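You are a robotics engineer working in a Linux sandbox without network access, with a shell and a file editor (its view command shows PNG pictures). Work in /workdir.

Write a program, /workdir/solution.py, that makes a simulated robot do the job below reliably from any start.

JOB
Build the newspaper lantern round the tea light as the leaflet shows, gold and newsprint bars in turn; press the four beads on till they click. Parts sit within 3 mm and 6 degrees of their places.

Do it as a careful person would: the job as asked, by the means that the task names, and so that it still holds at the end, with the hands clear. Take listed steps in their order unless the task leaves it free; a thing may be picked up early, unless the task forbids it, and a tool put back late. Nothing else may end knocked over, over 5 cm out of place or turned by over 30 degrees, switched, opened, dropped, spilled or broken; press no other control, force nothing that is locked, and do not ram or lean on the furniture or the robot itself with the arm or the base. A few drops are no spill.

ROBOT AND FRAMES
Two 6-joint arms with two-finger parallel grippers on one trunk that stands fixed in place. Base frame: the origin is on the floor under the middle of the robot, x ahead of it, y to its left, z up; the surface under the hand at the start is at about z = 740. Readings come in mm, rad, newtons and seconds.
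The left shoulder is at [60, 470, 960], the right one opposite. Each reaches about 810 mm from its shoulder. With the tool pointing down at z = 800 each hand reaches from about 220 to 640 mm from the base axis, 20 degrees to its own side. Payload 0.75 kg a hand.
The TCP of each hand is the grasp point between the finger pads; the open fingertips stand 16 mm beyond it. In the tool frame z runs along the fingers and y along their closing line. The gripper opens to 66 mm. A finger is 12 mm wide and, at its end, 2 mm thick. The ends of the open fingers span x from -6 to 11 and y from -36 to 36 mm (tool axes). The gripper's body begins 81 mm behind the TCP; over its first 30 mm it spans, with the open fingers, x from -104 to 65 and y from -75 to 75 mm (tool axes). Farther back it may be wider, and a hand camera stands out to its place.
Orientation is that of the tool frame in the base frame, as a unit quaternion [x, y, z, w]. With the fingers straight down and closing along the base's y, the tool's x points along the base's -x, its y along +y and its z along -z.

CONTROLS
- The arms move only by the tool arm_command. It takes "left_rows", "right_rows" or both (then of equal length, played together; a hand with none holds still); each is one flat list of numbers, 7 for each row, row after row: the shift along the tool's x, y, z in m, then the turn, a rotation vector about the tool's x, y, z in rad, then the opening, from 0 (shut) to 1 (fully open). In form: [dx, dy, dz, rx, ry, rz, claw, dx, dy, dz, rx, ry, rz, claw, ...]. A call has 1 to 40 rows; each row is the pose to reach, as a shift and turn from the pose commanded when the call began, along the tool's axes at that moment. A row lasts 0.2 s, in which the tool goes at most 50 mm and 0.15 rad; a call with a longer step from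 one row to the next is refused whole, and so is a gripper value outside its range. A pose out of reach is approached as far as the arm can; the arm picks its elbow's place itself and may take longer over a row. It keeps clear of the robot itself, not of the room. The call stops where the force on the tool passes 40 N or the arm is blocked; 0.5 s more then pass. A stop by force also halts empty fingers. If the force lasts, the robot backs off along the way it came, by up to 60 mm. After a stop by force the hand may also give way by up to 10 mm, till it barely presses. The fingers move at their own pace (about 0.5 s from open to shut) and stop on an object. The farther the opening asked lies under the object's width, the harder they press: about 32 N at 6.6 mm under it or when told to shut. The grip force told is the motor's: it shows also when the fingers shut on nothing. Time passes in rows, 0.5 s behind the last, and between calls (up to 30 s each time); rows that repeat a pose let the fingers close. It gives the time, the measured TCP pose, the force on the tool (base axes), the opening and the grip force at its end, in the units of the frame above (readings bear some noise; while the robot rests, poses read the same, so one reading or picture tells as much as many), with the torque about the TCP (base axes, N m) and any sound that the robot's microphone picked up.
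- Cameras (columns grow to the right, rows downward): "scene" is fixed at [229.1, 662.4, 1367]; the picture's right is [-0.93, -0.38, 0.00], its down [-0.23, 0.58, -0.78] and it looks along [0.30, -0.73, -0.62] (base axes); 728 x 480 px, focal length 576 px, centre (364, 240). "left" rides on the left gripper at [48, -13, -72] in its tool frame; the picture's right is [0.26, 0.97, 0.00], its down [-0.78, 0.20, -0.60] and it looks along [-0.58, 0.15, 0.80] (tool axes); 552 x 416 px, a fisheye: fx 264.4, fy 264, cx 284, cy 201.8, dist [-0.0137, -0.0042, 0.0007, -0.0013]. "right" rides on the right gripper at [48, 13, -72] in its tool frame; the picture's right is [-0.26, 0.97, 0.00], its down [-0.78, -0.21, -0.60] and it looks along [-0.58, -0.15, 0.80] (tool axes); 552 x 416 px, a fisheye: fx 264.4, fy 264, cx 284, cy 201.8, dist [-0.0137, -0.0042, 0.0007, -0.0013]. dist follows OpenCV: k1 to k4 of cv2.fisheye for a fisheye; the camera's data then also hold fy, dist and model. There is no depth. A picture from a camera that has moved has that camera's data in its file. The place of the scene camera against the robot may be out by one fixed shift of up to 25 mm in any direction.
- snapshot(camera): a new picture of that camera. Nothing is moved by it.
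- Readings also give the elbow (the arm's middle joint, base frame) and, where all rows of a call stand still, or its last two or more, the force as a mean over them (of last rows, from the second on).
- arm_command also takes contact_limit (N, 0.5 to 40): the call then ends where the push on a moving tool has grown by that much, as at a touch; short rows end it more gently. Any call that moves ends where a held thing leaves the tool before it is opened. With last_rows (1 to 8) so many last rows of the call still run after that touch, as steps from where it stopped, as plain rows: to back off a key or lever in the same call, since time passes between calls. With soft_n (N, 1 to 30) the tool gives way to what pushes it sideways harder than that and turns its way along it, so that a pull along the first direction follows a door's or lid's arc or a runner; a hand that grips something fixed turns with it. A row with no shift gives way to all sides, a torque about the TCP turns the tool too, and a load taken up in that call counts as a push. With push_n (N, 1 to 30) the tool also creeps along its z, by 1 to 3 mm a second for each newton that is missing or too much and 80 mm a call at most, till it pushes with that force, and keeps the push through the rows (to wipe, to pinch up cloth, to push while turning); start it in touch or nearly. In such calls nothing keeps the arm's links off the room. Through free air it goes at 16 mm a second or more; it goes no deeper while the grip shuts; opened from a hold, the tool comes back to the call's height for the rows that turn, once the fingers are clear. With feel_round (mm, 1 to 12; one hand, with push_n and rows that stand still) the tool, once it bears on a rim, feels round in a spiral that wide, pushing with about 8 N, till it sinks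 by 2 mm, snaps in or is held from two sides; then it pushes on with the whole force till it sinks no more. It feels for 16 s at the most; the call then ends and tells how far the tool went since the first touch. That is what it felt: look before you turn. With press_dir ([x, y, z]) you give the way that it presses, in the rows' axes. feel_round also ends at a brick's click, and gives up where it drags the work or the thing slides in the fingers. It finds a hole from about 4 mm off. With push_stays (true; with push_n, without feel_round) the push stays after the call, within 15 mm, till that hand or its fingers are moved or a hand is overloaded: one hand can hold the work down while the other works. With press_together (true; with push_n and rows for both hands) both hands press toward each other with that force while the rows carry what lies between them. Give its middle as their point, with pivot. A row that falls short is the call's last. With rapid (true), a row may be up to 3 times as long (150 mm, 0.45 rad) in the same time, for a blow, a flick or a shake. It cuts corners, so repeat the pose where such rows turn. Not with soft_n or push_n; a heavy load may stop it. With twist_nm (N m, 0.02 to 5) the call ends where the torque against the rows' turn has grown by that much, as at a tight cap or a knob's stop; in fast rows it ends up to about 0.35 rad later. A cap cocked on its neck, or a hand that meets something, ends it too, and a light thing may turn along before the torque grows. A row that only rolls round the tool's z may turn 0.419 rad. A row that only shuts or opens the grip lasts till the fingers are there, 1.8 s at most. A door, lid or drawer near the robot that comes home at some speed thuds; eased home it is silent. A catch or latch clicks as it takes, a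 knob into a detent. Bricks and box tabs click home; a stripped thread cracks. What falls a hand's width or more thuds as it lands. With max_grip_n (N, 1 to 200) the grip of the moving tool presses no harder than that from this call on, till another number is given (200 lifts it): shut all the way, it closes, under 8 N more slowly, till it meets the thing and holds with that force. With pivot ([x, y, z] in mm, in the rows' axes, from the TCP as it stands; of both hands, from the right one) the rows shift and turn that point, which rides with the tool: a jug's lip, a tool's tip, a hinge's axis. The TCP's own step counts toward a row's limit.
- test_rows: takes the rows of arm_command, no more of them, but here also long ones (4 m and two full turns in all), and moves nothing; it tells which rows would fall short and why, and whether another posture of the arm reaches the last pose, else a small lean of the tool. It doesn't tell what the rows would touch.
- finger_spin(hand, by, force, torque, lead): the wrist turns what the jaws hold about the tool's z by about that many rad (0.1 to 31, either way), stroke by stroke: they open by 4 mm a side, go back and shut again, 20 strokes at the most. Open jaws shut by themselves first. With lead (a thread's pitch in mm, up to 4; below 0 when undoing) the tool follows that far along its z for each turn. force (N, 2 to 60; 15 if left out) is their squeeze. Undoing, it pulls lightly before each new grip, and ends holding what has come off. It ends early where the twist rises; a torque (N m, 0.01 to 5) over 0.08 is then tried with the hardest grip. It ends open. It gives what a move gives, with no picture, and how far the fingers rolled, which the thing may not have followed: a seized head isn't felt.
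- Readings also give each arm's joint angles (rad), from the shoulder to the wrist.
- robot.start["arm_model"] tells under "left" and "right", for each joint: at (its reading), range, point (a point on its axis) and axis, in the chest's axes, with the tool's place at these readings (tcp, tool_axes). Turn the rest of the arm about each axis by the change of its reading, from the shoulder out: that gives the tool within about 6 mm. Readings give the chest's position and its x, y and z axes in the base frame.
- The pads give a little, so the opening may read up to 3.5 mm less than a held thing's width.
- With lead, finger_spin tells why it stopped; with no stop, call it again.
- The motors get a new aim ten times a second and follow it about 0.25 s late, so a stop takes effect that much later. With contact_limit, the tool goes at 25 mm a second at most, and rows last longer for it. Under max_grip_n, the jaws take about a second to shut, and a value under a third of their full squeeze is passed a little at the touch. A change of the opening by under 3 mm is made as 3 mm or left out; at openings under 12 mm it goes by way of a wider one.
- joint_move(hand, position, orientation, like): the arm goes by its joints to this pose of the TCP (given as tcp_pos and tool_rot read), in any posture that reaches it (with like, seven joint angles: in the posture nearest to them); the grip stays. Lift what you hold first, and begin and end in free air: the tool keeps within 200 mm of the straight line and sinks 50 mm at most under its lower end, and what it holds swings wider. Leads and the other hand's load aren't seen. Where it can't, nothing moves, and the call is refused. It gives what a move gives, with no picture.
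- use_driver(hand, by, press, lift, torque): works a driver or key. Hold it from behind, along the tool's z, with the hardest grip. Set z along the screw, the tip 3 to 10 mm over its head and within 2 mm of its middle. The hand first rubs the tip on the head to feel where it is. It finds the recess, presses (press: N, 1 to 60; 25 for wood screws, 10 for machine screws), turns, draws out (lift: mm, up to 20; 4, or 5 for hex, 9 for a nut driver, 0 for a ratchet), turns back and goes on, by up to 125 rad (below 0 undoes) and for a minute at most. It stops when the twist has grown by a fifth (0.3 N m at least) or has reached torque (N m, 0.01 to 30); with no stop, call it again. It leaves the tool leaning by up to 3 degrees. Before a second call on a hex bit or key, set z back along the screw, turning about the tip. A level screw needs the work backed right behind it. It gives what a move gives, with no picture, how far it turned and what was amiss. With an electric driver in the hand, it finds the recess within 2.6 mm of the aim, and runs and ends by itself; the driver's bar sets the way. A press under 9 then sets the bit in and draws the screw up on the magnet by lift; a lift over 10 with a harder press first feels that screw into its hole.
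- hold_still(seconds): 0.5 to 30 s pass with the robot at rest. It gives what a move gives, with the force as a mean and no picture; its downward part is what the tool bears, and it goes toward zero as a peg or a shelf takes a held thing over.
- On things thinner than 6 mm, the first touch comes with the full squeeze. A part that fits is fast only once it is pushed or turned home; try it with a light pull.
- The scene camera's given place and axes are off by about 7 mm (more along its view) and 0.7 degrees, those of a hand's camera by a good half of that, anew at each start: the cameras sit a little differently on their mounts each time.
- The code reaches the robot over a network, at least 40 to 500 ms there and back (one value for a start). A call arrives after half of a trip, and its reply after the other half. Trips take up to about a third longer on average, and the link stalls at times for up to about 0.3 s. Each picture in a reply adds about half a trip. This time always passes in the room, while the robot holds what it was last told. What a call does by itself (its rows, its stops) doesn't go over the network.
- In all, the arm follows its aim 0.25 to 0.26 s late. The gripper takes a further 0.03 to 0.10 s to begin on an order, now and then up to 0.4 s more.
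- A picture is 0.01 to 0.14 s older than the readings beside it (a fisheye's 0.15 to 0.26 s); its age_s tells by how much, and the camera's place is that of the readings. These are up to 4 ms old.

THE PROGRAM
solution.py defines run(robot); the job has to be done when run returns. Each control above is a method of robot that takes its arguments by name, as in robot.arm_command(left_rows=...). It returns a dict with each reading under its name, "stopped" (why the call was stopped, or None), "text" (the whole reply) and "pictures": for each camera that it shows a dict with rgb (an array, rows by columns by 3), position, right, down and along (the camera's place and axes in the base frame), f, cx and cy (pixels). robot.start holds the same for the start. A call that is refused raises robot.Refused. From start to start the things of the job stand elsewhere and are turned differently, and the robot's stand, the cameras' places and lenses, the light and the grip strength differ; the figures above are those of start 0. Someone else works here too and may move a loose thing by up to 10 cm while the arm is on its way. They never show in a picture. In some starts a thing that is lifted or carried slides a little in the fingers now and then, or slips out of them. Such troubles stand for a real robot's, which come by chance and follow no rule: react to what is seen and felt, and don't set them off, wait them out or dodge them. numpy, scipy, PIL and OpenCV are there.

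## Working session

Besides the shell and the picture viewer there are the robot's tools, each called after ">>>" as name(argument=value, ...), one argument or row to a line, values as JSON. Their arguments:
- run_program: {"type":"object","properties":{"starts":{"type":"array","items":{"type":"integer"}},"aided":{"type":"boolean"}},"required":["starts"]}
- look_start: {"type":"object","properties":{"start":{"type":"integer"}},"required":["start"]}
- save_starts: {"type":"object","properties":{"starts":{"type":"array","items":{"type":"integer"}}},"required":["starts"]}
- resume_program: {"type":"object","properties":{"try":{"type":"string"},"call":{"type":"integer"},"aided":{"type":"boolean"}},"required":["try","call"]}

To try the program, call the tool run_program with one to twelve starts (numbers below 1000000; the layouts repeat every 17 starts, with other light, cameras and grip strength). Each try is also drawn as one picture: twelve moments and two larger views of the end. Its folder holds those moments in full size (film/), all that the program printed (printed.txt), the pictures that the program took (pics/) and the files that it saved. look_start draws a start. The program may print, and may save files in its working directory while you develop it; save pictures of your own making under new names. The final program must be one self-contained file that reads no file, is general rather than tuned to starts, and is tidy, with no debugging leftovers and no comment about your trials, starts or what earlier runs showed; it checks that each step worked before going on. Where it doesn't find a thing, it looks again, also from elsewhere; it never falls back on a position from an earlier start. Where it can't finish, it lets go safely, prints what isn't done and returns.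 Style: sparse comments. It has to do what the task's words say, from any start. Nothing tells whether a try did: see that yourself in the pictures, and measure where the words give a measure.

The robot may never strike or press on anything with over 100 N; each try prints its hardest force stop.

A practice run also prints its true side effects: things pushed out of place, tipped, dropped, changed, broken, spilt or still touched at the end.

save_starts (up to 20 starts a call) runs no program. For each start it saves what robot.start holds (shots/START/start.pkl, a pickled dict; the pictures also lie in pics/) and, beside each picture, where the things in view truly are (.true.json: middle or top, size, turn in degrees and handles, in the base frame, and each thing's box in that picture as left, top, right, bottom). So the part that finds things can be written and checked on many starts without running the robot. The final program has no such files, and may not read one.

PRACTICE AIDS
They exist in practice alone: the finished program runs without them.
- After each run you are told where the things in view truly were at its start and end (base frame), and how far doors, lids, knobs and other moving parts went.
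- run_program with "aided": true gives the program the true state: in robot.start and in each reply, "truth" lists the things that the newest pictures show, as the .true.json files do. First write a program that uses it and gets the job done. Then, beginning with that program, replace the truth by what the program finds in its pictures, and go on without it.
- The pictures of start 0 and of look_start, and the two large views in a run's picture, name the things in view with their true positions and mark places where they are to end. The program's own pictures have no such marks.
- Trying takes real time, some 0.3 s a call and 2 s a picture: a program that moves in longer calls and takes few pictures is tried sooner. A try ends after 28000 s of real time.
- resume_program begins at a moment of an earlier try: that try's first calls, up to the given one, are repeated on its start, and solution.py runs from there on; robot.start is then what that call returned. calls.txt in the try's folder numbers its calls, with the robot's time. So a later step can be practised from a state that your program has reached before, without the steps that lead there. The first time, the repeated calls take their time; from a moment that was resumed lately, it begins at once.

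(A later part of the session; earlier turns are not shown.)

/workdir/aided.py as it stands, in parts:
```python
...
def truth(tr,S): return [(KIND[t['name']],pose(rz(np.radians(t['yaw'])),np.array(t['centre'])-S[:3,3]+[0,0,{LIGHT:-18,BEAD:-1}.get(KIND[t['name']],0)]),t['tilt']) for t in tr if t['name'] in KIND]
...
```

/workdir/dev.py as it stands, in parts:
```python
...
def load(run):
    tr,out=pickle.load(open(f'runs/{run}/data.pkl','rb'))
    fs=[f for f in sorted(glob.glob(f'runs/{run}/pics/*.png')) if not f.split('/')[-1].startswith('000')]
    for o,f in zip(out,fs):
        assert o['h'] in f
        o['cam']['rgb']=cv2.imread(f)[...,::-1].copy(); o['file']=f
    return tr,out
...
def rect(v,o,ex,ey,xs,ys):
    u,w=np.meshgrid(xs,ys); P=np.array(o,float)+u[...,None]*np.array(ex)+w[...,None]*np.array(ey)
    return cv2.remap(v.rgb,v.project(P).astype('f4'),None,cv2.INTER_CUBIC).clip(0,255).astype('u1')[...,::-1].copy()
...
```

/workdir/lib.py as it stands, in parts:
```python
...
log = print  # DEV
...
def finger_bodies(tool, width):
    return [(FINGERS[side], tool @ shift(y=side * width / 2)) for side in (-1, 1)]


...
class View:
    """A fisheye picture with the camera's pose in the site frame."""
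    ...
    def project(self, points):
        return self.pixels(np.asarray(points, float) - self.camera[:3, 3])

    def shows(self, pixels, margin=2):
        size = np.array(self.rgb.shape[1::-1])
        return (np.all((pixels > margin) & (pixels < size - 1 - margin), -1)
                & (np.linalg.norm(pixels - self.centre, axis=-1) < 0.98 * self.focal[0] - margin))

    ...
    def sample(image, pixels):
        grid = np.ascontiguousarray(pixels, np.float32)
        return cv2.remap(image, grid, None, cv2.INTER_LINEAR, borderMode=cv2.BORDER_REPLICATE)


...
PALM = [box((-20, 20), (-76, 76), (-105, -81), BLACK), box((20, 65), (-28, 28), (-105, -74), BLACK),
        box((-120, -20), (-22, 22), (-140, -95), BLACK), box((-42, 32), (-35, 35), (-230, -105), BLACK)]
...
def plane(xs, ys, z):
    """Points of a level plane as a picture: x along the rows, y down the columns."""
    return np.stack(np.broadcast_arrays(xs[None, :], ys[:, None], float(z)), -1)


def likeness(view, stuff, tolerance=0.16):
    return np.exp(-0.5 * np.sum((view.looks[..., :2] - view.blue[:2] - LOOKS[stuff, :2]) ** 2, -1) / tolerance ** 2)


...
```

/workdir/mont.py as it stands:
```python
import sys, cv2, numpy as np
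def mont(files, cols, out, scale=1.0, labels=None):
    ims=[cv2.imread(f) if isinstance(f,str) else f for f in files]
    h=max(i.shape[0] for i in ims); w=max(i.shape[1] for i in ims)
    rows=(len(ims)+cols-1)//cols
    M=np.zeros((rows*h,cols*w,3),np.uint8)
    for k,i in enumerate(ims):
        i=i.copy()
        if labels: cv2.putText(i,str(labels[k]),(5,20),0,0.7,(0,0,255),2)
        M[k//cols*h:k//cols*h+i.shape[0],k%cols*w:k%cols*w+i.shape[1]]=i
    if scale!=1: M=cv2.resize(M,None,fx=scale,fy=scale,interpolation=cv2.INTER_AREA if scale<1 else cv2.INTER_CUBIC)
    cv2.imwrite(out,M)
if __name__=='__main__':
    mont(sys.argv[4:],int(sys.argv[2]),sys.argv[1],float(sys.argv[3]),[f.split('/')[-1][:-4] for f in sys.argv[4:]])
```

>>> run_program(
  starts=[9,10,11,12,13,14,15,16],
  aided=true,
)

```text
start 9: the program ran to its end; ended at 33 s after 24 calls; force stops 0; side effects: none; picture: runs/023_start9/film.png
truly, at the start (base frame, mm): battery tea light middle [518.0, -170.0, 770.0], turned -90.0 degrees; gold bar middle [333.0, -50.0, 759.0], turned 128.0 degrees; gold bar middle [448.0, -266.0, 759.0], turned 179.0 degrees; newsprint bar middle [506.0, 227.0, 756.0], turned 144.0 degrees; newsprint bar middle [394.0, -175.0, 759.0], turned 1.0 degrees; gold bar middle [363.0, 145.0, 759.0], turned 0.0 degrees; gold bar middle [554.0, -72.0, 759.0], turned -83.0 degrees; newsprint bar middle [382.0, 198.0, 759.0], turned 21.0 degrees; newsprint bar middle [353.0, -361.0, 750.0], turned 3.0 degrees; bangle crown middle [484.0, 69.0, 756.0], turned -176.0 degrees; top bead middle [475.0, -160.0, 760.0], turned -12.0 degrees; top bead middle [562.0, -296.0, 760.0], turned -96.0 degrees; top bead middle [526.0, -266.0, 760.0],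 turned -57.0 degrees; top bead middle [575.0, -257.0, 760.0], turned 147.0 degrees; lantern foot middle [458.0, -60.0, 797.0], turned -90.0 degrees; blue work board middle [438.0, -60.0, 751.0], turned -90.0 degrees
truly, at the end (base frame, mm): gold bar middle [333.0, -50.0, 759.0], turned 128.0 degrees; gold bar middle [448.0, -266.0, 759.0], turned 179.0 degrees; newsprint bar middle [506.0, 227.0, 756.0], turned 144.0 degrees; newsprint bar middle [394.0, -175.0, 759.0], turned 1.0 degrees; gold bar middle [363.0, 145.0, 759.0], turned 0.0 degrees; gold bar middle [554.0, -72.0, 759.0], turned -83.0 degrees; newsprint bar middle [382.0, 198.0, 759.0], turned 21.0 degrees; newsprint bar middle [353.0, -361.0, 750.0], turned 3.0 degrees; bangle crown middle [484.0, 69.0, 756.0], turned -176.0 degrees; top bead middle [562.0, -296.0, 760.0], turned -96.0 degrees; top bead middle [526.0, -266.0, 760.0], turned -57.0 degrees; top bead middle [575.0, -257.0, 760.0], turned 147.0 degrees; lantern foot middle [458.0, -60.0, 797.0], turned -90.0 degrees; blue work board middle [438.0, -60.0, 751.0], turned -90.0 degrees; lantern leaflet middle [738.0, -163.0, 873.0], turned -79.0 degrees
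calibrate [ 1.24 -0.16 -2.49 -0.   -0.    0.01] 0.6
  look left [ 5.39 10.52 -1.68  1.74 -0.44  0.56] 1.0 171
calibrate [ 3.41  1.38 -3.74  0.    0.   -0.  ] 0.6423529411764706
  look right [-5.62 -9.92 -2.83 -0.88  1.12 -1.82] 0.97 227
  vantage 0.4 [0.83 0.68 1.12 0.2  1.41 0.79]
  look left [ 0.53  2.03 -0.42 -0.02 -0.29 -0.19] 0.92 212
  vantage 0.55 [0.66 0.71 1.14 0.3  0.99 2.08]
  look left [-1.25 -1.35  0.44  0.18  0.31  0.28] 0.81 251
  vantage 0.44 [0.33 0.55 1.42 0.5  1.09 1.69]
  look left [-0.2   1.06  0.6   0.08  0.04 -0.08] 0.92 111
  vantage 0.42 [0.67 0.45 1.5  0.16 1.37 1.43]
  look left [ 0.03 -0.25 -0.09  0.05 -0.01 -0.05] 0.91 86
  vantage 0.38 [0.76 0.42 1.54 0.07 1.27 0.76]
  look right [ 0.56 -1.06 -0.21 -0.23  0.14 -0.1 ] 0.91 222
  vantage 0.41 [0.43 0.67 1.16 0.33 1.27 1.13]
  look right [-1.9  -2.26 -0.49 -0.04 -0.05 -0.26] 0.93 206
  vantage 0.39 [0.15 0.53 1.42 0.33 1.26 0.83]
  look right [ 0.24  0.27  0.11 -0.   -0.04  0.04] 0.97 116
  vantage 0.39 [0.45 0.52 1.46 0.05 1.59 0.49]
  look right [-1.33  0.56  0.09 -0.17 -0.2   0.2 ] 0.99 159

start 10: the program ran to its end; ended at 33 s after 24 calls; force stops 0; side effects: none; picture: runs/023_start10/film.png
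truly, at the start (base frame, mm): battery tea light middle [491.0, -217.0, 770.0], turned 28.0 degrees; gold bar middle [302.0, 65.0, 759.0], turned -64.0 degrees; gold bar middle [313.0, -315.0, 759.0], turned 0.0 degrees; newsprint bar middle [300.0, -125.0, 759.0], turned 58.0 degrees; newsprint bar middle [434.0, -350.0, 759.0], turned 94.0 degrees; gold bar middle [408.0, 49.0, 759.0], turned -164.0 degrees; gold bar middle [313.0, -215.0, 759.0], turned 0.0 degrees; newsprint bar middle [329.0, 176.0, 756.0], turned 170.0 degrees; newsprint bar middle [326.0, -369.0, 759.0], turned 16.0 degrees; bangle crown middle [458.0, 169.0, 756.0], turned -164.0 degrees; top bead middle [522.0, -366.0, 760.0], turned 168.0 degrees; top bead middle [470.0, -385.0, 760.0], turned -163.0 degrees; top bead middle [388.0, -17.0, 760.0], turned -25.0 degrees; top bead middle [430.0, -271.0, 760.0], turned 107.0 degrees; lantern leaflet middle [659.0, -170.0, 873.0], turned -91.0 degrees; lantern foot middle [408.0, -110.0, 797.0], turned -90.0 degrees
truly, at the end (base frame, mm): battery tea light middle [491.0, -217.0, 770.0], turned 28.0 degrees; gold bar middle [302.0, 65.0, 759.0], turned -64.0 degrees; gold bar middle [313.0, -315.0, 759.0], turned 0.0 degrees; newsprint bar middle [300.0, -125.0, 759.0], turned 58.0 degrees; newsprint bar middle [434.0, -350.0, 759.0], turned 94.0 degrees; gold bar middle [408.0, 49.0, 759.0], turned -164.0 degrees; gold bar middle [313.0, -215.0, 759.0], turned 0.0 degrees; newsprint bar middle [329.0, 176.0, 756.0], turned 170.0 degrees; newsprint bar middle [326.0, -369.0, 759.0], turned 16.0 degrees; bangle crown middle [458.0, 169.0, 756.0], turned -164.0 degrees; top bead middle [522.0, -366.0, 760.0], turned 168.0 degrees; top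 bead middle [470.0, -385.0, 760.0], turned -163.0 degrees; top bead middle [388.0, -17.0, 760.0], turned -25.0 degrees; top bead middle [430.0, -271.0, 760.0], turned 107.0 degrees; lantern foot middle [408.0, -110.0, 797.0], turned -90.0 degrees; blue work board middle [388.0, -110.0, 751.0], turned -90.0 degrees
calibrate [-1.13  1.15  1.82  0.    0.   -0.  ] 0.6342710997442456
  look left [-1.38  2.88 -2.14  0.7   1.02 -1.14] 0.96 175
calibrate [-0.22 -3.52  2.44 -0.   -0.    0.  ] 0.6062176165803109
  look right [16.98 14.65  3.87  2.8  -3.72  1.23] 0.97 133
  vantage 0.39 [0.97 0.72 1.06 0.2  1.36 0.94]
  look left [-4.09 -0.21 -1.45  0.34 -0.46  0.08] 0.92 225
  vantage 0.55 [0.73 0.75 1.08 0.39 1.02 2.17]
  look left [ 1.16  1.84  2.09 -0.32 -0.15 -0.04] 0.88 248
  vantage 0.44 [0.47 0.58 1.36 0.45 1.15 1.9 ]
  look left [-0.59 -0.74 -0.59  0.11  0.   -0.07] 0.98 118
  vantage 0.43 [0.83 0.43 1.55 0.17 1.28 1.59]
  look left [ 1.15 -0.79  0.09  0.11  0.13 -0.1 ] 0.87 79
  vantage 0.39 [ 0.75  0.27  1.77  0.06  1.27 -0.06]
  look right [ 2.83  2.43 -4.63  1.48  1.38  0.36] 0.96 296
  vantage 0.45 [0.4  0.63 1.23 0.27 1.43 0.31]
  look right [ 0.16 -1.52  1.13  0.09  0.35 -0.45] 0.92 236
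  vantage 0.38 [0.2  0.44 1.52 0.12 1.33 0.16]
  look right [ 0.13  0.75  0.29 -0.08  0.01 -0.01] 0.85 85
  vantage 0.38 [0.23 0.35 1.78 0.2  1.49 0.15]
  look right [-1.52 -0.69 -0.26  0.23 -0.07  0.09] 0.89 154

start 11: the program ran to its end; ended at 31 s after 24 calls; force stops 0; side effects: none; picture: runs/023_start11/film.png
truly, at the start (base frame, mm): battery tea light middle [334.0, -115.0, 770.0], turned -108.0 degrees; gold bar middle [330.0, -4.0, 759.0], turned 26.0 degrees; gold bar middle [579.0, -355.0, 756.0], turned 101.0 degrees; newsprint bar middle [363.0, 95.0, 759.0], turned 0.0 degrees; newsprint bar middle [363.0, -215.0, 759.0], turned 0.0 degrees; gold bar middle [363.0, 145.0, 759.0], turned 0.0 degrees; gold bar middle [513.0, -161.0, 759.0], turned -173.0 degrees; newsprint bar middle [562.0, -77.0, 759.0], turned -113.0 degrees; newsprint bar middle [330.0, -334.0, 758.0], turned 76.0 degrees; bangle crown middle [540.0, 92.0, 756.0], turned 174.0 degrees; top bead middle [615.0, -240.0, 748.0], turned 168.0 degrees; top bead middle [418.0, -320.0, 760.0], turned 130.0 degrees; top bead middle [286.0, -129.0, 748.0], turned -110.0 degrees; top bead middle [409.0, -153.0, 760.0], turned 86.0 degrees; lantern foot middle [458.0, -60.0, 797.0], turned -90.0 degrees; blue work board middle [438.0, -60.0, 751.0], turned -90.0 degrees
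truly, at the end (base frame, mm): battery tea light middle [334.0, -115.0, 770.0], turned -108.0 degrees; gold bar middle [330.0, -4.0, 759.0], turned 26.0 degrees; gold bar middle [579.0, -355.0, 756.0], turned 101.0 degrees; newsprint bar middle [363.0, 95.0, 759.0], turned 0.0 degrees; newsprint bar middle [363.0, -215.0, 759.0], turned 0.0 degrees; gold bar middle [363.0, 145.0, 759.0], turned 0.0 degrees; gold bar middle [513.0, -161.0, 759.0], turned -173.0 degrees; newsprint bar middle [562.0, -77.0, 759.0], turned -113.0 degrees; newsprint bar middle [330.0, -334.0, 758.0], turned 76.0 degrees; bangle crown middle [540.0, 92.0, 756.0], turned 174.0 degrees; top bead middle [615.0, -240.0, 748.0], turned 168.0 degrees; top bead middle [418.0, -320.0, 760.0], turned 130.0 degrees; top bead middle [286.0, -129.0, 748.0], turned -110.0 degrees; top bead middle [409.0, -153.0, 760.0], turned 86.0 degrees; lantern foot middle [458.0, -60.0, 797.0], turned -90.0 degrees; blue work board middle [438.0, -60.0, 751.0], turned -90.0 degrees
calibrate [ 0.4   0.21  2.23  0.   -0.   -0.  ] 0.6183206106870229
  look left [-1.32  6.15 -2.91  0.63  0.55 -0.37] 0.99 130
calibrate [ 0.51  1.61 -2.57  0.    0.    0.  ] 0.6610169491525424
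  look right [13.79 11.55 -1.09  1.62 -1.86  0.5 ] 0.97 207
  vantage 0.4 [0.85 0.68 1.14 0.2  1.37 0.78]
  look left [ 1.49 -1.33 -0.69 -0.41 -0.12  0.25] 0.9 195
  vantage 0.54 [0.6  0.79 1.   0.42 1.11 2.02]
  look left [-3.06  1.76  1.92 -0.33 -0.27  0.4 ] 0.83 232
  vantage 0.43 [0.34 0.69 1.16 0.45 1.28 1.8 ]
  look left [ 1.09 -2.36  0.47  0.32 -0.02 -0.07] 0.91 107
  vantage 0.42 [0.67 0.44 1.53 0.16 1.31 1.42]
  look left [-0.7  -0.28  0.12  0.1  -0.16 -0.27] 1.0 87
  vantage 0.4 [0.78 0.57 1.31 0.08 1.47 0.79]
  look right [ 2.53  1.77 -2.12  0.1  -0.25 -0.07] 0.91 259
  vantage 0.41 [0.41 0.7  1.13 0.4  1.28 1.07]
  look right [ 0.08 -1.72  3.87  0.46  0.33 -0.59] 0.88 205
  vantage 0.39 [0.12 0.55 1.38 0.4  1.28 0.78]
  look right [-3.23  5.02 -1.81 -0.38 -0.33  0.32] 0.89 105
  vantage 0.39 [0.42 0.52 1.46 0.11 1.59 0.42]
  look right [-2.2  -0.26  0.66 -0.   -0.38  0.93] 0.95 146

start 12: the program ran to its end; ended at 34 s after 24 calls; force stops 0; side effects: none; picture: runs/023_start12/film.png
truly, at the start (base frame, mm): battery tea light middle [377.0, 84.0, 770.0], turned -82.0 degrees; gold bar middle [373.0, -27.0, 759.0], turned 93.0 degrees; gold bar middle [307.0, -264.0, 758.0], turned 94.0 degrees; newsprint bar middle [549.0, -21.0, 759.0], turned 81.0 degrees; newsprint bar middle [488.0, -164.0, 759.0], turned 56.0 degrees; gold bar middle [356.0, 264.0, 758.0], turned 142.0 degrees; gold bar middle [329.0, -50.0, 759.0], turned 85.0 degrees; newsprint bar middle [517.0, 284.0, 750.0], turned 179.0 degrees; newsprint bar middle [413.0, -299.0, 756.0], turned -122.0 degrees; bangle crown middle [496.0, 141.0, 756.0], turned 6.0 degrees; top bead middle [494.0, -302.0, 748.0], turned -29.0 degrees; top bead middle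 [354.0, -300.0, 748.0], turned 116.0 degrees; top bead middle [399.0, -127.0, 760.0], turned -123.0 degrees; top bead middle [548.0, -286.0, 760.0], turned -104.0 degrees; lantern foot middle [458.0, -10.0, 797.0], turned -90.0 degrees; blue work board middle [438.0, -10.0, 751.0], turned -90.0 degrees
truly, at the end (base frame, mm): battery tea light middle [377.0, 84.0, 770.0], turned -82.0 degrees; gold bar middle [373.0, -27.0, 759.0], turned 93.0 degrees; gold bar middle [307.0, -264.0, 758.0], turned 94.0 degrees; newsprint bar middle [549.0, -21.0, 759.0], turned 81.0 degrees; newsprint bar middle [488.0, -164.0, 759.0], turned 56.0 degrees; gold bar middle [356.0, 264.0, 758.0], turned 142.0 degrees; gold bar middle [329.0, -50.0, 759.0], turned 85.0 degrees; newsprint bar middle [517.0, 284.0, 750.0], turned 179.0 degrees; newsprint bar middle [413.0, -299.0, 756.0], turned -122.0 degrees; bangle crown middle [496.0, 141.0, 756.0], turned 6.0 degrees; top bead middle [494.0, -302.0, 748.0], turned -29.0 degrees; top bead middle [354.0, -300.0, 748.0], turned 116.0 degrees; top bead middle [399.0, -127.0, 760.0], turned -123.0 degrees; top bead middle [548.0, -286.0, 760.0], turned -104.0 degrees; lantern foot middle [458.0, -10.0, 797.0], turned -90.0 degrees; blue work board middle [438.0, -10.0, 751.0], turned -90.0 degrees
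calibrate [ 0.95  1.11 -1.03  0.    0.   -0.  ] 0.6067961165048543
  look left [-0.09  8.77 -1.1   1.11 -0.03  0.36] 0.97 186
calibrate [-7.3  -0.24 10.82  0.   -0.   -0.  ] 0.6039325842696629
  look right [-9.21  8.23 -2.37  0.9   1.74  0.03] 0.95 195
  vantage 0.38 [0.77 0.54 1.36 0.21 1.31 0.7 ]
  look left [-0.12  0.52 -0.52  0.16 -0.15 -0.13] 0.95 217
  vantage 0.53 [0.52 0.69 1.18 0.45 1.09 1.92]
  look left [-2.78  0.07  1.   -0.42  0.03 -0.14] 0.87 251
  vantage 0.43 [0.25 0.63 1.26 0.44 1.3  1.72]
  look left [ 0.96 -0.34  0.05  0.02  0.1  -0.04] 1.0 117
  vantage 0.42 [0.59 0.35 1.66 0.14 1.3  1.33]
  look left [ 0.13  0.27 -0.65  0.02  0.01  0.01] 0.94 83
  vantage 0.4 [0.84 0.57 1.34 0.08 1.3  0.76]
  look right [ 0.55  3.12 -1.26  0.17  0.04 -0.11] 0.95 214
  vantage 0.41 [0.52 0.79 0.99 0.34 1.26 1.15]
  look right [ 0.63  0.81  1.37  0.44  0.5  -0.03] 0.86 199
  vantage 0.39 [0.4  0.64 1.21 0.1  1.31 1.1 ]
  look right [-1.17  2.66 -0.56 -0.22 -0.27  0.07] 0.89 109
  vantage 0.41 [ 0.63  0.37  1.68 -0.01  1.27  0.59]
  look right [-0.35  0.5   0.25 -0.1   0.05  0.05] 0.9 135

start 13: the program ran to its end; ended at 33 s after 24 calls; force stops 0; side effects: none; picture: runs/023_start13/film.png
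truly, at the start (base frame, mm): battery tea light middle [483.0, -274.0, 770.0], turned -103.0 degrees; gold bar middle [413.0, 95.0, 759.0], turned 0.0 degrees; gold bar middle [450.0, -203.0, 759.0], turned -178.0 degrees; newsprint bar middle [573.0, 107.0, 759.0], turned -163.0 degrees; newsprint bar middle [579.0, -214.0, 759.0], turned 81.0 degrees; gold bar middle [389.0, 166.0, 759.0], turned -152.0 degrees; gold bar middle [423.0, -113.0, 759.0], turned 173.0 degrees; newsprint bar middle [403.0, 276.0, 756.0], turned 29.0 degrees; newsprint bar middle [578.0, -314.0, 750.0], turned 179.0 degrees; bangle crown middle [573.0, 251.0, 756.0], turned -111.0 degrees; top bead middle [560.0, -117.0, 760.0], turned -35.0 degrees; top bead middle [433.0, -275.0, 760.0], turned 47.0 degrees; top bead middle [416.0, -12.0, 760.0], turned -97.0 degrees; top bead middle [381.0, -240.0, 760.0], turned 74.0 degrees; lantern foot middle [508.0, -10.0, 797.0], turned -90.0 degrees; blue work board middle [488.0, -10.0, 751.0], turned -90.0 degrees
truly, at the end (base frame, mm): battery tea light middle [483.0, -274.0, 770.0], turned -103.0 degrees; gold bar middle [413.0, 95.0, 759.0], turned 0.0 degrees; gold bar middle [450.0, -203.0, 759.0], turned -178.0 degrees; newsprint bar middle [573.0, 107.0, 759.0], turned -163.0 degrees; newsprint bar middle [579.0, -214.0, 759.0], turned 81.0 degrees; gold bar middle [389.0, 166.0, 759.0], turned -152.0 degrees; gold bar middle [423.0, -113.0, 759.0], turned 173.0 degrees; newsprint bar middle [403.0, 276.0, 756.0], turned 29.0 degrees; newsprint bar middle [578.0, -314.0, 750.0], turned 179.0 degrees; bangle crown middle [573.0, 251.0, 756.0], turned -111.0 degrees; top bead middle [560.0, -117.0, 760.0], turned -35.0 degrees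; top bead middle [433.0, -275.0, 760.0], turned 47.0 degrees; top bead middle [416.0, -12.0, 760.0], turned -97.0 degrees; top bead middle [381.0, -240.0, 760.0], turned 74.0 degrees; lantern foot middle [508.0, -10.0, 797.0], turned -90.0 degrees; blue work board middle [488.0, -10.0, 751.0], turned -90.0 degrees
calibrate [ 4.12 -1.74  1.81  0.    0.    0.  ] 0.5922330097087378
  look left [-15.97  13.08  -1.13   1.58   2.04   0.78] 0.99 173
calibrate [ 0.91 -0.55 -5.56  0.    0.   -0.  ] 0.6350710900473934
  look right [ 3.6  -4.88 -0.45 -0.15 -1.65 -2.3 ] 0.99 179
  vantage 0.4 [0.73 0.69 1.1  0.16 1.42 0.64]
  look left [ 2.37 -5.06 -3.78 -0.17  0.   -0.17] 0.89 213
  vantage 0.54 [0.55 0.78 1.03 0.31 1.05 1.93]
  look left [-2.15 -0.52  2.25 -0.35  0.47  0.46] 0.85 261
  vantage 0.42 [0.23 0.68 1.19 0.45 1.2  1.61]
  look left [ 2.76 -5.72 -0.28  0.27  0.03 -0.23] 0.86 105
  vantage 0.41 [0.55 0.49 1.45 0.1  1.37 1.27]
  look left [-0.8  -1.14  0.31  0.31 -0.23 -0.55] 0.87 78
  vantage 0.4 [0.67 0.64 1.17 0.22 1.43 0.6 ]
  look right [ 4.01  1.63 -1.17  0.46  0.1  -0.04] 0.99 231
  vantage 0.54 [0.48 0.71 1.12 0.38 1.04 1.88]
  look right [-2.75 -2.58  1.96  0.35 -0.09 -0.51] 0.9 286
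  vantage 0.42 [0.2  0.53 1.43 0.47 1.03 1.55]
  look right [ 1.63  1.96 -0.79 -0.22  0.09  0.35] 0.98 119
  vantage 0.41 [0.48 0.32 1.69 0.15 1.19 1.2 ]
  look right [ 0.19  0.97  0.51 -0.18 -0.04  0.38] 0.92 95

start 14: the program ran to its end; ended at 31 s after 24 calls; force stops 0; side effects: none; picture: runs/023_start14/film.png
truly, at the start (base frame, mm): battery tea light middle [560.0, -98.0, 770.0], turned 133.0 degrees; gold bar middle [322.0, -31.0, 759.0], turned 100.0 degrees; gold bar middle [363.0, -265.0, 759.0], turned 0.0 degrees; newsprint bar middle [363.0, 95.0, 759.0], turned 0.0 degrees; newsprint bar middle [331.0, -116.0, 759.0], turned -178.0 degrees; gold bar middle [363.0, 145.0, 759.0], turned 0.0 degrees; gold bar middle [363.0, -165.0, 759.0], turned 0.0 degrees; newsprint bar middle [375.0, 230.0, 756.0], turned 95.0 degrees; newsprint bar middle [346.0, -214.0, 759.0], turned 176.0 degrees; bangle crown middle [538.0, -213.0, 756.0], turned 98.0 degrees; top bead middle [448.0, -274.0, 760.0], turned 1.0 degrees; top bead middle [368.0, -54.0, 760.0], turned -62.0 degrees; top bead middle [415.0, -325.0, 760.0], turned -83.0 degrees; top bead middle [368.0, -332.0, 760.0], turned 73.0 degrees; lantern foot middle [458.0, -60.0, 797.0], turned -90.0 degrees; blue work board middle [438.0, -60.0, 751.0], turned -90.0 degrees
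truly, at the end (base frame, mm): battery tea light middle [560.0, -98.0, 770.0], turned 133.0 degrees; gold bar middle [322.0, -31.0, 759.0], turned 100.0 degrees; gold bar middle [363.0, -265.0, 759.0], turned 0.0 degrees; newsprint bar middle [363.0, 95.0, 759.0], turned 0.0 degrees; newsprint bar middle [331.0, -116.0, 759.0], turned -178.0 degrees; gold bar middle [363.0, 145.0, 759.0], turned 0.0 degrees; gold bar middle [363.0, -165.0, 759.0], turned 0.0 degrees; newsprint bar middle [375.0, 230.0, 756.0], turned 95.0 degrees; newsprint bar middle [346.0, -214.0, 759.0], turned 176.0 degrees; bangle crown middle [538.0, -213.0, 756.0], turned 98.0 degrees; top bead middle [448.0, -274.0, 760.0], turned 1.0 degrees; top bead middle [368.0, -54.0, 760.0], turned -62.0 degrees; top bead middle [415.0, -325.0, 760.0], turned -83.0 degrees; top bead middle [368.0, -332.0, 760.0], turned 73.0 degrees; lantern foot middle [458.0, -60.0, 797.0], turned -90.0 degrees; blue work board middle [438.0, -60.0, 751.0], turned -90.0 degrees
calibrate [ 4.42 -2.93  0.47 -0.    0.    0.01] 0.6019184652278178
  look left [-9.84 24.44 -2.01  4.44  1.67  2.99] 0.99 170
calibrate [ 0.59 -2.9   3.03  0.    0.    0.  ] 0.6113989637305699
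  look right [  5.14 -23.73  -5.62  -1.94  -0.29  -0.44] 0.96 117
  vantage 0.38 [0.86 0.73 1.04 0.14 1.48 0.72]
  look left [ 1.39 -0.7  -0.71 -0.46  0.14 -0.3 ] 0.95 223
  vantage 0.54 [0.68 0.78 1.01 0.25 1.07 2.02]
  look left [ 5.03 -1.46  2.1  -0.99  0.47  0.05] 0.8 266
  vantage 0.43 [0.36 0.75 1.06 0.38 1.38 1.76]
  look left [ 1.5  -1.84  0.17  0.12 -0.08 -0.13] 0.89 109
  vantage 0.42 [0.69 0.48 1.46 0.1  1.39 1.35]
  look left [-0.75 -0.95  0.22  0.19 -0.17 -0.26] 0.98 90
  vantage 0.4 [0.58 0.48 1.54 0.28 1.31 0.45]
  look right [ 1.61 -6.14  2.2  -0.62 -0.68  0.58] 0.83 187
  vantage 0.43 [0.44 0.69 1.17 0.33 1.28 1.09]
  look right [-0.01 -3.41  2.52  0.24  0.19 -0.2 ] 0.84 194
  vantage 0.39 [0.15 0.55 1.41 0.32 1.27 0.79]
  look right [-0.67  3.64 -0.22 -0.47  0.06  0.12] 0.96 116
  vantage 0.39 [0.45 0.53 1.46 0.03 1.61 0.45]
  look right [-0.65  0.35  1.19 -0.1  -0.01  0.37] 0.9 136

start 15: the program ran to its end; ended at 40 s after 24 calls; force stops 0; side effects: none; picture: runs/023_start15/film.png
truly, at the start (base frame, mm): battery tea light middle [605.0, -219.0, 770.0], turned 12.0 degrees; gold bar middle [413.0, 95.0, 759.0], turned 0.0 degrees; gold bar middle [413.0, -215.0, 759.0], turned 0.0 degrees; newsprint bar middle [420.0, 151.0, 759.0], turned 9.0 degrees; newsprint bar middle [412.0, -37.0, 759.0], turned 87.0 degrees; gold bar middle [413.0, 195.0, 759.0], turned 0.0 degrees; gold bar middle [419.0, -144.0, 759.0], turned -174.0 degrees; newsprint bar middle [413.0, 245.0, 759.0], turned 0.0 degrees; newsprint bar middle [413.0, -265.0, 759.0], turned 0.0 degrees; bangle crown middle [581.0, 182.0, 756.0], turned -88.0 degrees; top bead middle [618.0, -85.0, 760.0], turned -167.0 degrees; top bead middle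 [377.0, -77.0, 760.0], turned -100.0 degrees; top bead middle [406.0, -304.0, 748.0], turned -125.0 degrees; top bead middle [625.0, 79.0, 760.0], turned 46.0 degrees; lantern foot middle [508.0, -10.0, 797.0], turned -90.0 degrees; blue work board middle [488.0, -10.0, 751.0], turned -90.0 degrees
truly, at the end (base frame, mm): battery tea light middle [605.0, -219.0, 770.0], turned 12.0 degrees; gold bar middle [413.0, 95.0, 759.0], turned 0.0 degrees; gold bar middle [413.0, -215.0, 759.0], turned 0.0 degrees; newsprint bar middle [420.0, 151.0, 759.0], turned 9.0 degrees; newsprint bar middle [412.0, -37.0, 759.0], turned 87.0 degrees; gold bar middle [413.0, 195.0, 759.0], turned 0.0 degrees; gold bar middle [419.0, -144.0, 759.0], turned -174.0 degrees; newsprint bar middle [413.0, 245.0, 759.0], turned 0.0 degrees; newsprint bar middle [413.0, -265.0, 759.0], turned 0.0 degrees; bangle crown middle [581.0, 182.0, 756.0], turned -88.0 degrees; top bead middle [618.0, -85.0, 760.0], turned -167.0 degrees; top bead middle [377.0, -77.0, 760.0], turned -100.0 degrees; top bead middle [406.0, -304.0, 748.0], turned -125.0 degrees; top bead middle [625.0, 79.0, 760.0], turned 46.0 degrees; lantern foot middle [508.0, -10.0, 797.0], turned -90.0 degrees; blue work board middle [488.0, -10.0, 751.0], turned -90.0 degrees
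calibrate [ 0.5  -1.37 -4.53 -0.   -0.    0.01] 0.6061320754716981
  look left [  8.09 -14.87  -0.44  -2.71  -1.19  -0.39] 1.0 154
calibrate [ 0.97  2.78 -1.94  0.01  0.   -0.01] 0.6356968215158925
  look right [ 8.02 23.08  1.25  2.18 -0.97  1.95] 1.0 135
  vantage 0.39 [0.7  0.67 1.11 0.26 1.4  0.64]
  look left [ 1.58 -3.78  0.71 -0.59  0.35 -0.08] 0.94 228
  vantage 0.54 [0.51 0.72 1.1  0.4  1.   1.92]
  look left [ 0.53 -0.32  0.76 -0.09  0.19  0.04] 0.85 279
  vantage 0.43 [0.19 0.63 1.27 0.55 1.16 1.57]
  look left [0.04 1.45 0.98 0.   0.09 0.04] 0.84 110
  vantage 0.41 [0.51 0.46 1.47 0.19 1.35 1.26]
  look left [ 0.51  0.23 -0.47  0.04  0.07  0.  ] 0.99 96
  vantage 0.41 [0.67 0.62 1.22 0.25 1.36 0.62]
  look right [-1.22  0.68 -1.98 -0.04  0.16 -0.  ] 0.96 224
  vantage 0.54 [0.48 0.7  1.16 0.41 0.99 1.9 ]
  look right [-1.63  1.11 -0.29  0.02  0.11 -0.05] 0.88 286
  vantage 0.43 [0.16 0.64 1.27 0.54 1.18 1.58]
  look right [ 0.13  1.28  0.11 -0.1  -0.01 -0.04] 0.93 112
  vantage 0.41 [0.48 0.44 1.52 0.17 1.33 1.25]
  look right [-0.04  0.07  0.12 -0.02 -0.02  0.05] 1.0 91

start 16: the program ran to its end; ended at 43 s after 24 calls; force stops 0; side effects: none; picture: runs/023_start16/film.png
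truly, at the start (base frame, mm): battery tea light middle [407.0, 117.0, 770.0], turned 20.0 degrees; gold bar middle [557.0, 279.0, 754.0], turned 4.0 degrees; gold bar middle [470.0, -296.0, 757.0], turned 95.0 degrees; newsprint bar middle [412.0, 188.0, 759.0], turned -173.0 degrees; newsprint bar middle [413.0, -165.0, 759.0], turned 0.0 degrees; gold bar middle [380.0, 54.0, 759.0], turned -170.0 degrees; gold bar middle [503.0, -149.0, 759.0], turned -75.0 degrees; newsprint bar middle [407.0, 277.0, 754.0], turned 8.0 degrees; newsprint bar middle [370.0, -292.0, 758.0], turned 140.0 degrees; bangle crown middle [581.0, 134.0, 756.0], turned 72.0 degrees; top bead middle [624.0, -71.0, 760.0], turned 86.0 degrees; top bead middle [578.0, -122.0, 760.0], turned -67.0 degrees; top bead middle [357.0, -34.0, 760.0], turned -47.0 degrees; top bead middle [552.0, -251.0, 760.0], turned -54.0 degrees; lantern foot middle [508.0, -10.0, 797.0], turned -90.0 degrees; blue work board middle [488.0, -10.0, 751.0], turned -90.0 degrees
truly, at the end (base frame, mm): battery tea light middle [407.0, 117.0, 770.0], turned 20.0 degrees; gold bar middle [557.0, 279.0, 754.0], turned 4.0 degrees; gold bar middle [470.0, -296.0, 757.0], turned 95.0 degrees; newsprint bar middle [412.0, 188.0, 759.0], turned -173.0 degrees; newsprint bar middle [413.0, -165.0, 759.0], turned 0.0 degrees; gold bar middle [380.0, 54.0, 759.0], turned -170.0 degrees; gold bar middle [503.0, -149.0, 759.0], turned -75.0 degrees; newsprint bar middle [407.0, 277.0, 754.0], turned 8.0 degrees; newsprint bar middle [370.0, -292.0, 758.0], turned 140.0 degrees; bangle crown middle [581.0, 134.0, 756.0], turned 72.0 degrees; top bead middle [624.0, -71.0, 760.0], turned 86.0 degrees; top bead middle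 [578.0, -122.0, 760.0], turned -67.0 degrees; top bead middle [357.0, -34.0, 760.0], turned -47.0 degrees; top bead middle [552.0, -251.0, 760.0], turned -54.0 degrees; lantern foot middle [508.0, -10.0, 797.0], turned -90.0 degrees; blue work board middle [488.0, -10.0, 751.0], turned -90.0 degrees
calibrate [-1.64  2.11  2.13  0.    0.   -0.  ] 0.6487179487179487
  look left [  7.4  -37.26  -0.92  -4.89  -1.66  -1.7 ] 0.94 113
calibrate [ 2.8  -1.21 -5.55  0.01  0.01 -0.01] 0.6166281755196305
  look right [ 1.06 11.47  1.35  1.77 -0.47 -0.86] 0.98 209
  vantage 0.41 [0.68 0.66 1.16 0.3  1.38 0.63]
  look left [ 1.46 -0.03  0.94 -0.18 -0.11 -0.04] 0.91 208
  vantage 0.54 [0.5  0.73 1.11 0.45 1.   1.93]
  look left [ 0.68  0.93  0.63 -0.27 -0.15 -0.04] 0.83 253
  vantage 0.43 [0.38 0.58 1.3  0.23 1.07 1.89]
  look left [ 0.62  0.46  0.2  -0.1   0.08  0.01] 0.84 93
  vantage 0.44 [0.48 0.46 1.49 0.23 1.34 1.26]
  look left [-0.18  0.06 -0.08  0.08 -0.06 -0.12] 0.84 74
  vantage 0.39 [0.76 0.67 1.09 0.11 1.46 0.72]
  look right [-1.7   7.33 -1.72  0.13  0.23  0.1 ] 0.94 231
  vantage 0.52 [0.5  0.68 1.16 0.39 0.99 1.87]
  look right [-0.23 -0.06  0.29  0.15  0.25  0.05] 0.91 289
  vantage 0.42 [0.17 0.63 1.26 0.51 1.19 1.54]
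  look right [ 0.09  1.93 -0.78 -0.01 -0.04 -0.02] 0.96 112
  vantage 0.41 [0.49 0.42 1.53 0.16 1.34 1.21]
  look right [-0.6   0.04 -0.14 -0.03 -0.12  0.07] 0.89 82
```

```bash
cd /workdir
cat > sv.py <<'E'
from dev import *
import aided
def rundir(k): return glob.glob(f'/workdir/runs/02[123]_start{k}')[0]
def views_of(book):
    V=[]
    for o in book:
        v=View(dict(o['cam'],rgb=o['rgb']),o['camera']); i=0 if o['h']=='left' else 1
        v.blockers=finger_bodies(o['tools'][i],o['widths'][i])+finger_bodies(o['tools'][1-i],o['widths'][1-i])+[(PALM,o['tools'][1-i])]
        v.trusted=True; v.tools=o['tools']; v.widths=o['widths']; v.i=i; V.append(v)
    return V
def survey(k):
    d=rundir(k); book=pickle.load(open(d+'/log.pkl','rb')); S,tr=pickle.load(open(d+'/truth.pkl','rb'))
    return views_of(book),aided.truth(tr,S)
E
cat > t16.py <<'E'
from sv import *
import sys
ims=[]
for k,cx,cy in ((6,141,159),(16,49,289),(2,28,293),(12,59,294),(8,96,-288),(7,-125,-295)):
    V,T=survey(k)
    d=[np.linalg.norm(v.project([cx,cy,-5])-(284,120)) for v in V[2:]]
    for j in np.argsort(d)[:3]:
        ims.append(rect(V[2+j],(cx,cy,0),(1,0,0),(0,-1,0),np.arange(-90,90,.6),np.arange(-90,90,.6)))
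mont(ims,6,'v/a.png')
E
python t16.py
```

```text
(no output)
```

View /workdir/v/a.png

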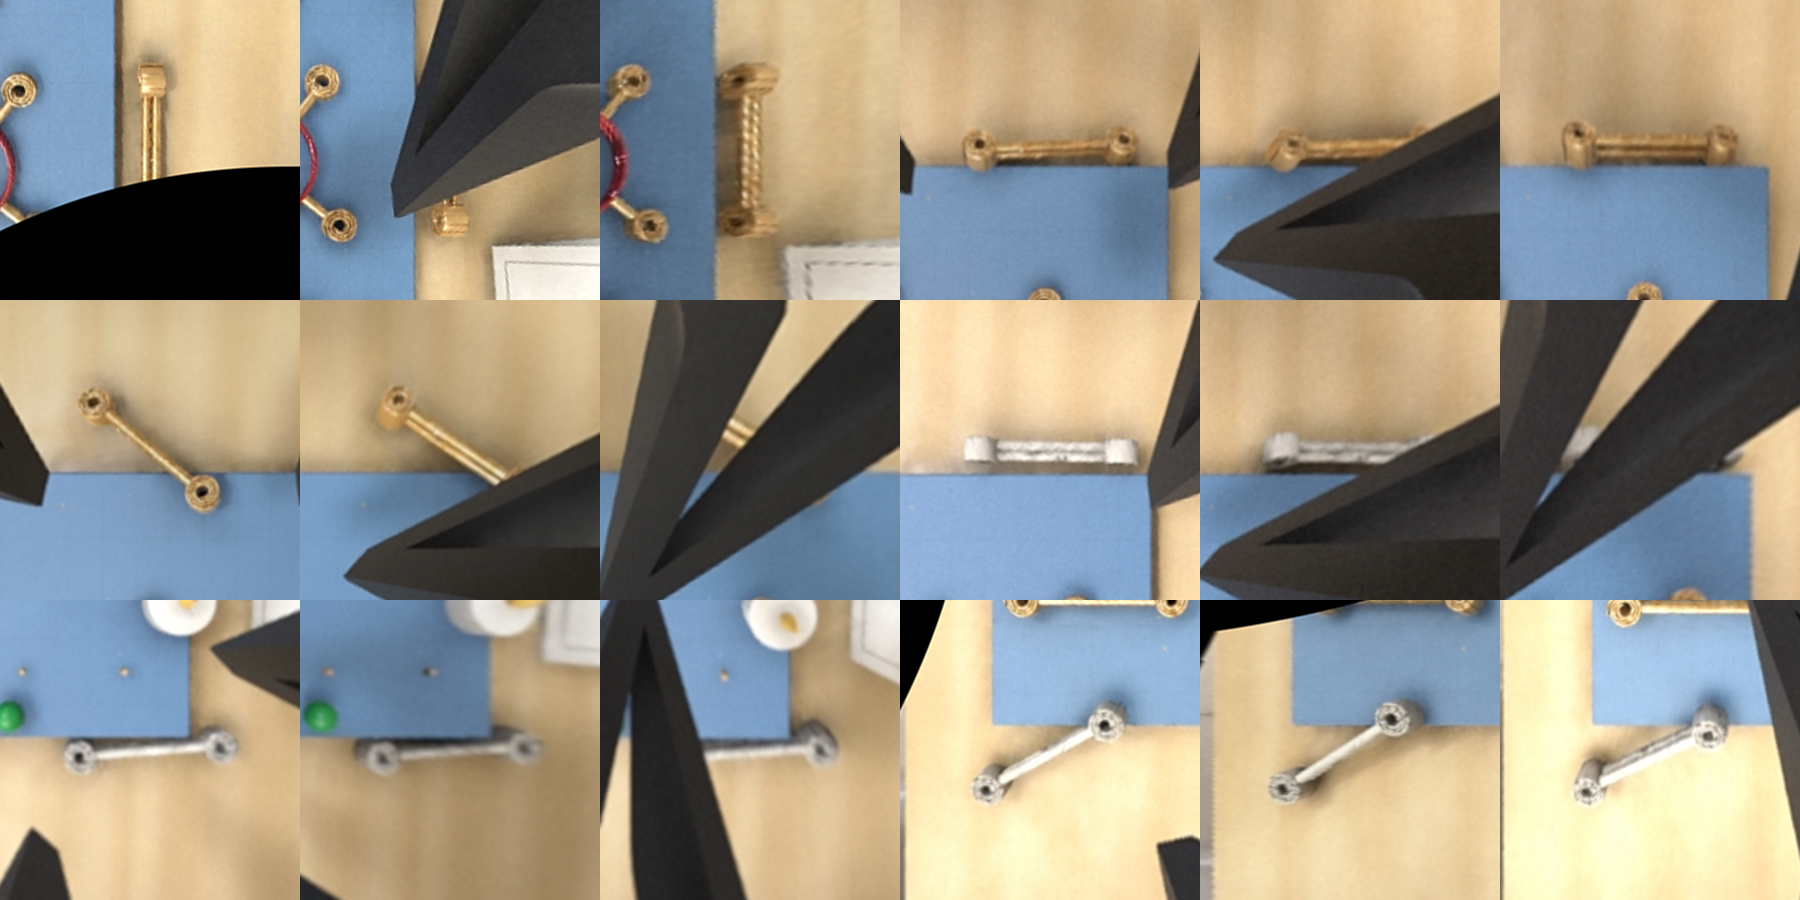

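```bash
cd /workdir; cat > t17.py <<'E'
from sv import *
import sys,time
XS,YS=np.arange(-250,221,2.0),np.arange(-390,391,2.0)
def ground(h):
    P=plane(XS,YS,0)
    on=np.float32((np.abs(P[...,0]+20)<140)&(np.abs(P[...,1])<280))
    P[...,2]=h-BOARD_THICK*(1-cv2.GaussianBlur(on,(0,0),4))
    return P,on
def evidence(view):
    level=view.looks[...,2]
    grain=cv2.GaussianBlur(np.abs(level-cv2.GaussianBlur(level,(0,0),3)),(0,0),2)
    return np.clip((grain-0.015)/0.04,0,1)
def maps(V):
    P,on=ground(7)
    out={s:0 for s in (GOLD,NEWS,GREEN,RED)}; W=1e-3
    for v in V:
        px=v.project(P); eye=v.camera[:3,3]; d=P-eye; far=np.linalg.norm(d,axis=-1)
        dark=np.float32((v.looks[...,2]<v.blue[2]-0.55)&(likeness(v,BLACK,0.15)>0.3))
        dark=cv2.dilate(cv2.morphologyEx(dark,cv2.MORPH_OPEN,np.ones((11,11))),np.ones((9,9)))
        w=v.shows(px,4)*(1-v.sample(dark,px))*(-d[...,2]/far)**2*(230/far)**2
        for s in out:
            e=likeness(v,s,{GOLD:.16,NEWS:.1,GREEN:.3,RED:.25}[s])
            e=v.sample(np.float32(e),px)
            if s==GOLD: e=e*np.maximum(v.sample(np.float32(evidence(v)),px),cv2.erode(on,np.ones((5,5))))
            out[s]=out[s]+w*e
        W=W+w
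    return {s:m/W for s,m in out.items()},W
ims=[]
for k in map(int,sys.argv[1:]):
    V,T=survey(k); t=time.time(); M,W=maps(V); print(time.time()-t)
    im=np.dstack([M[NEWS],M[GREEN]*.8+M[GOLD]*.8+M[NEWS],M[RED]+M[GOLD]+M[NEWS]*.6])
    ims.append((im.clip(0,1)*255).astype('u1')[::-1]); 
    if len(ims)==1: ims.append(cv2.cvtColor((W*80).clip(0,255).astype('u1')[::-1],cv2.COLOR_GRAY2BGR))
mont(ims,4,'v/a.png',1.6)
E
python t17.py 6 16 2 3 7 11 12
```

```text
0.5450122356414795
0.5340926647186279
0.536170482635498
0.5358333587646484
0.5356922149658203
0.5336880683898926
0.4901747703552246
```

View /workdir/v/a.png

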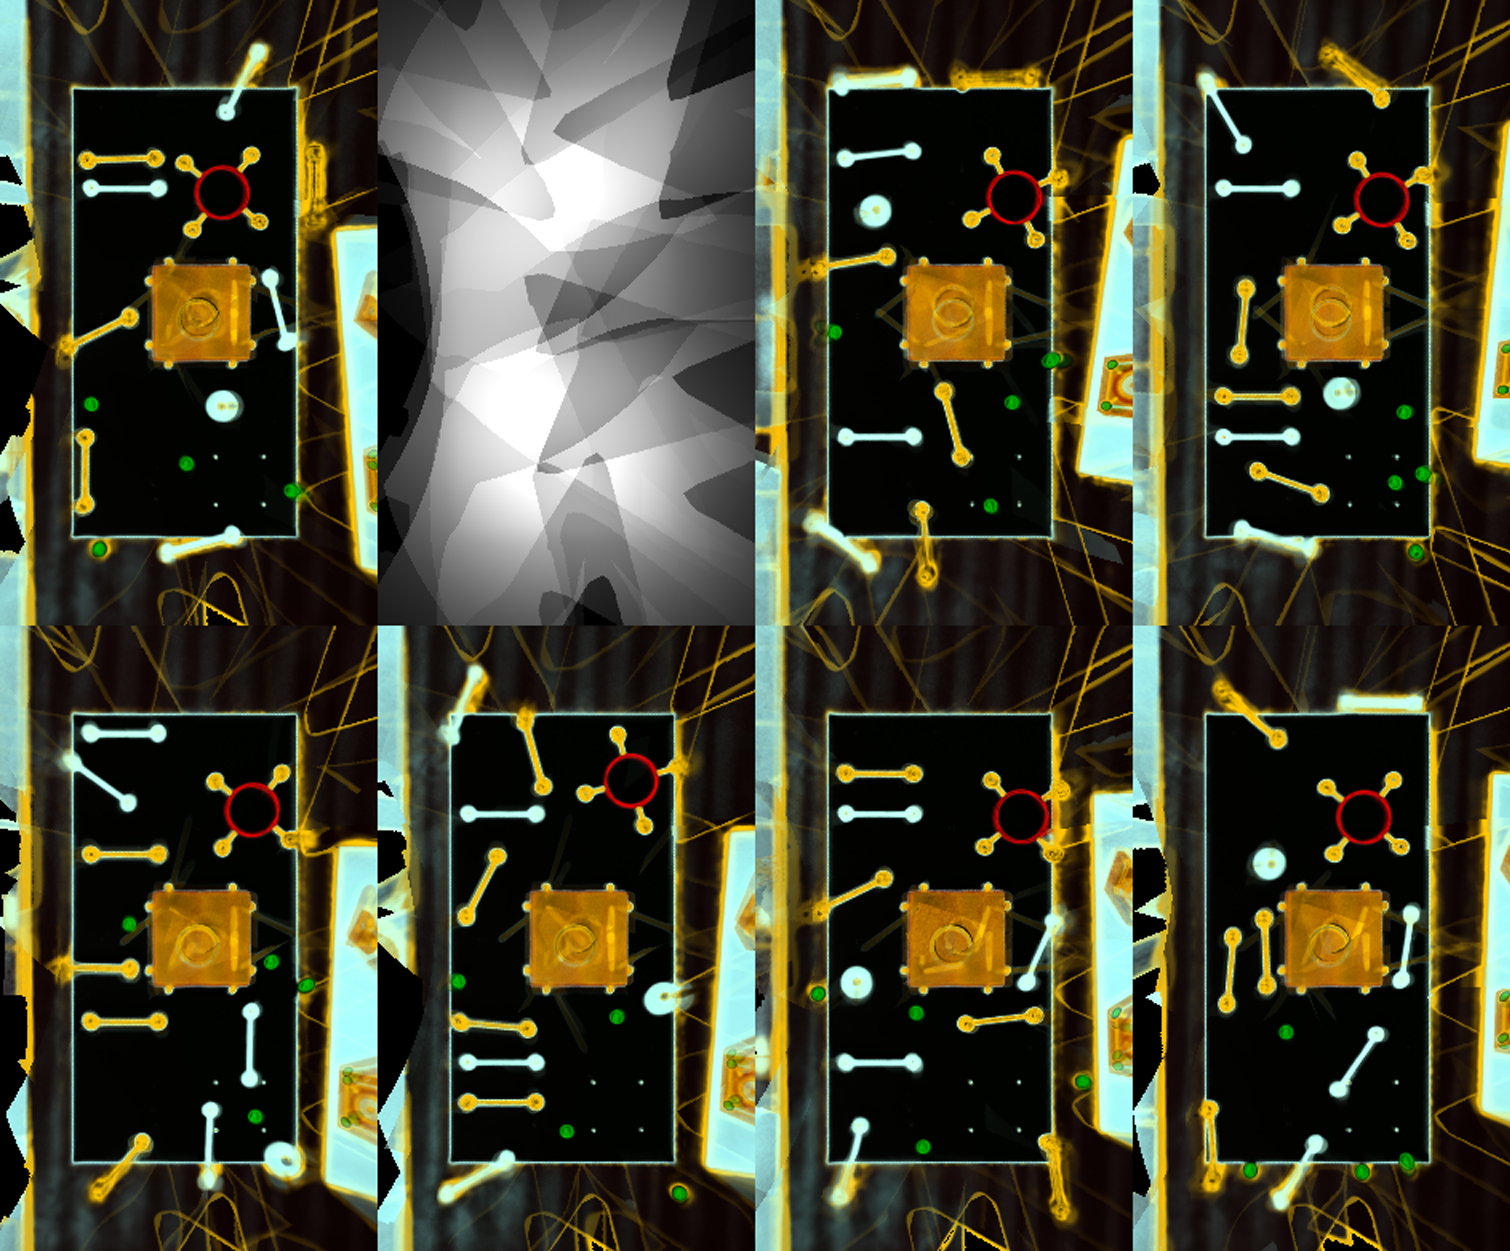

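```bash
cd /workdir; ls -l --time-style=full-iso runs/02[23]_start*/printed.txt | awk '{print $7,$9}' | sort | cut -c1-8,19-; cat t13.py | head -40
```

```text
17:24:06 runs/022_start5/printed.txt
17:24:08 runs/022_start0/printed.txt
17:24:08 runs/022_start7/printed.txt
17:24:11 runs/022_start2/printed.txt
17:24:32 runs/022_start3/printed.txt
17:24:37 runs/022_start1/printed.txt
17:24:41 runs/022_start8/printed.txt
17:24:46 runs/022_start4/printed.txt
17:26:10 runs/023_start11/printed.txt
17:26:10 runs/023_start10/printed.txt
17:26:13 runs/023_start13/printed.txt
17:26:17 runs/023_start12/printed.txt
17:26:42 runs/023_start9/printed.txt
17:26:43 runs/023_start14/printed.txt
17:26:46 runs/023_start16/printed.txt
17:26:48 runs/023_start15/printed.txt
from aided import *
import glob
class R: pass
for st in [int(a) for a in sys.argv[1:]]:
    r=R(); r.start=pickle.load(open(f'shots/{st}/start.pkl','rb'))
    import json; tr=json.load(open(f'shots/{st}/pics/000_scene.true.json'))['things']
    b=Aided(r); F=[t['centre'] for t in tr if t['name']=='lantern foot'][0]; S=shift(F[0],F[1],752)
    b.parts=[Part(k,p,FLAT) for k,p,t in truth(tr,S)]; b.wall=max(152,max(p.bulk[:,0].max() for p in b.parts)+8)
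    for h in b.hands: h.gauge=Gauge(h.side,S)
    print('start',st,F); t0=time.time()
    for kind,places in STEPS:
        places=list(places)
        while places:
            targets=np.vstack([p@kind.turns for p in places])
            plans=[(b.plan(p,targets),p) for p in b.parts if p.kind is kind and not p.built]
            if not plans: print('missing'); break
            pl,part=min(plans,key=lambda e:e[0][0])
            if pl[0]<np.inf:
                cost,hand,turn,grip,t=pl; G=grip@shift(*TIP)
                print(f' {kind.name:14}',[round(float(p[0][0]),1) for p in plans],hand.name,G[:3,3].round(),'tilt %.2f'%np.arcsin(G[2,0]),hand.gauge.joints(part.place@turn@grip)[[2,4]],hand.gauge.joints(targets[t]@grip)[[2,4]])
            else: t=0; print(' NONE',kind.name,part.place[:3,3])
            part.place=targets[t]; part.built=True; places.pop(t//len(kind.turns))
    print(time.time()-t0)
```

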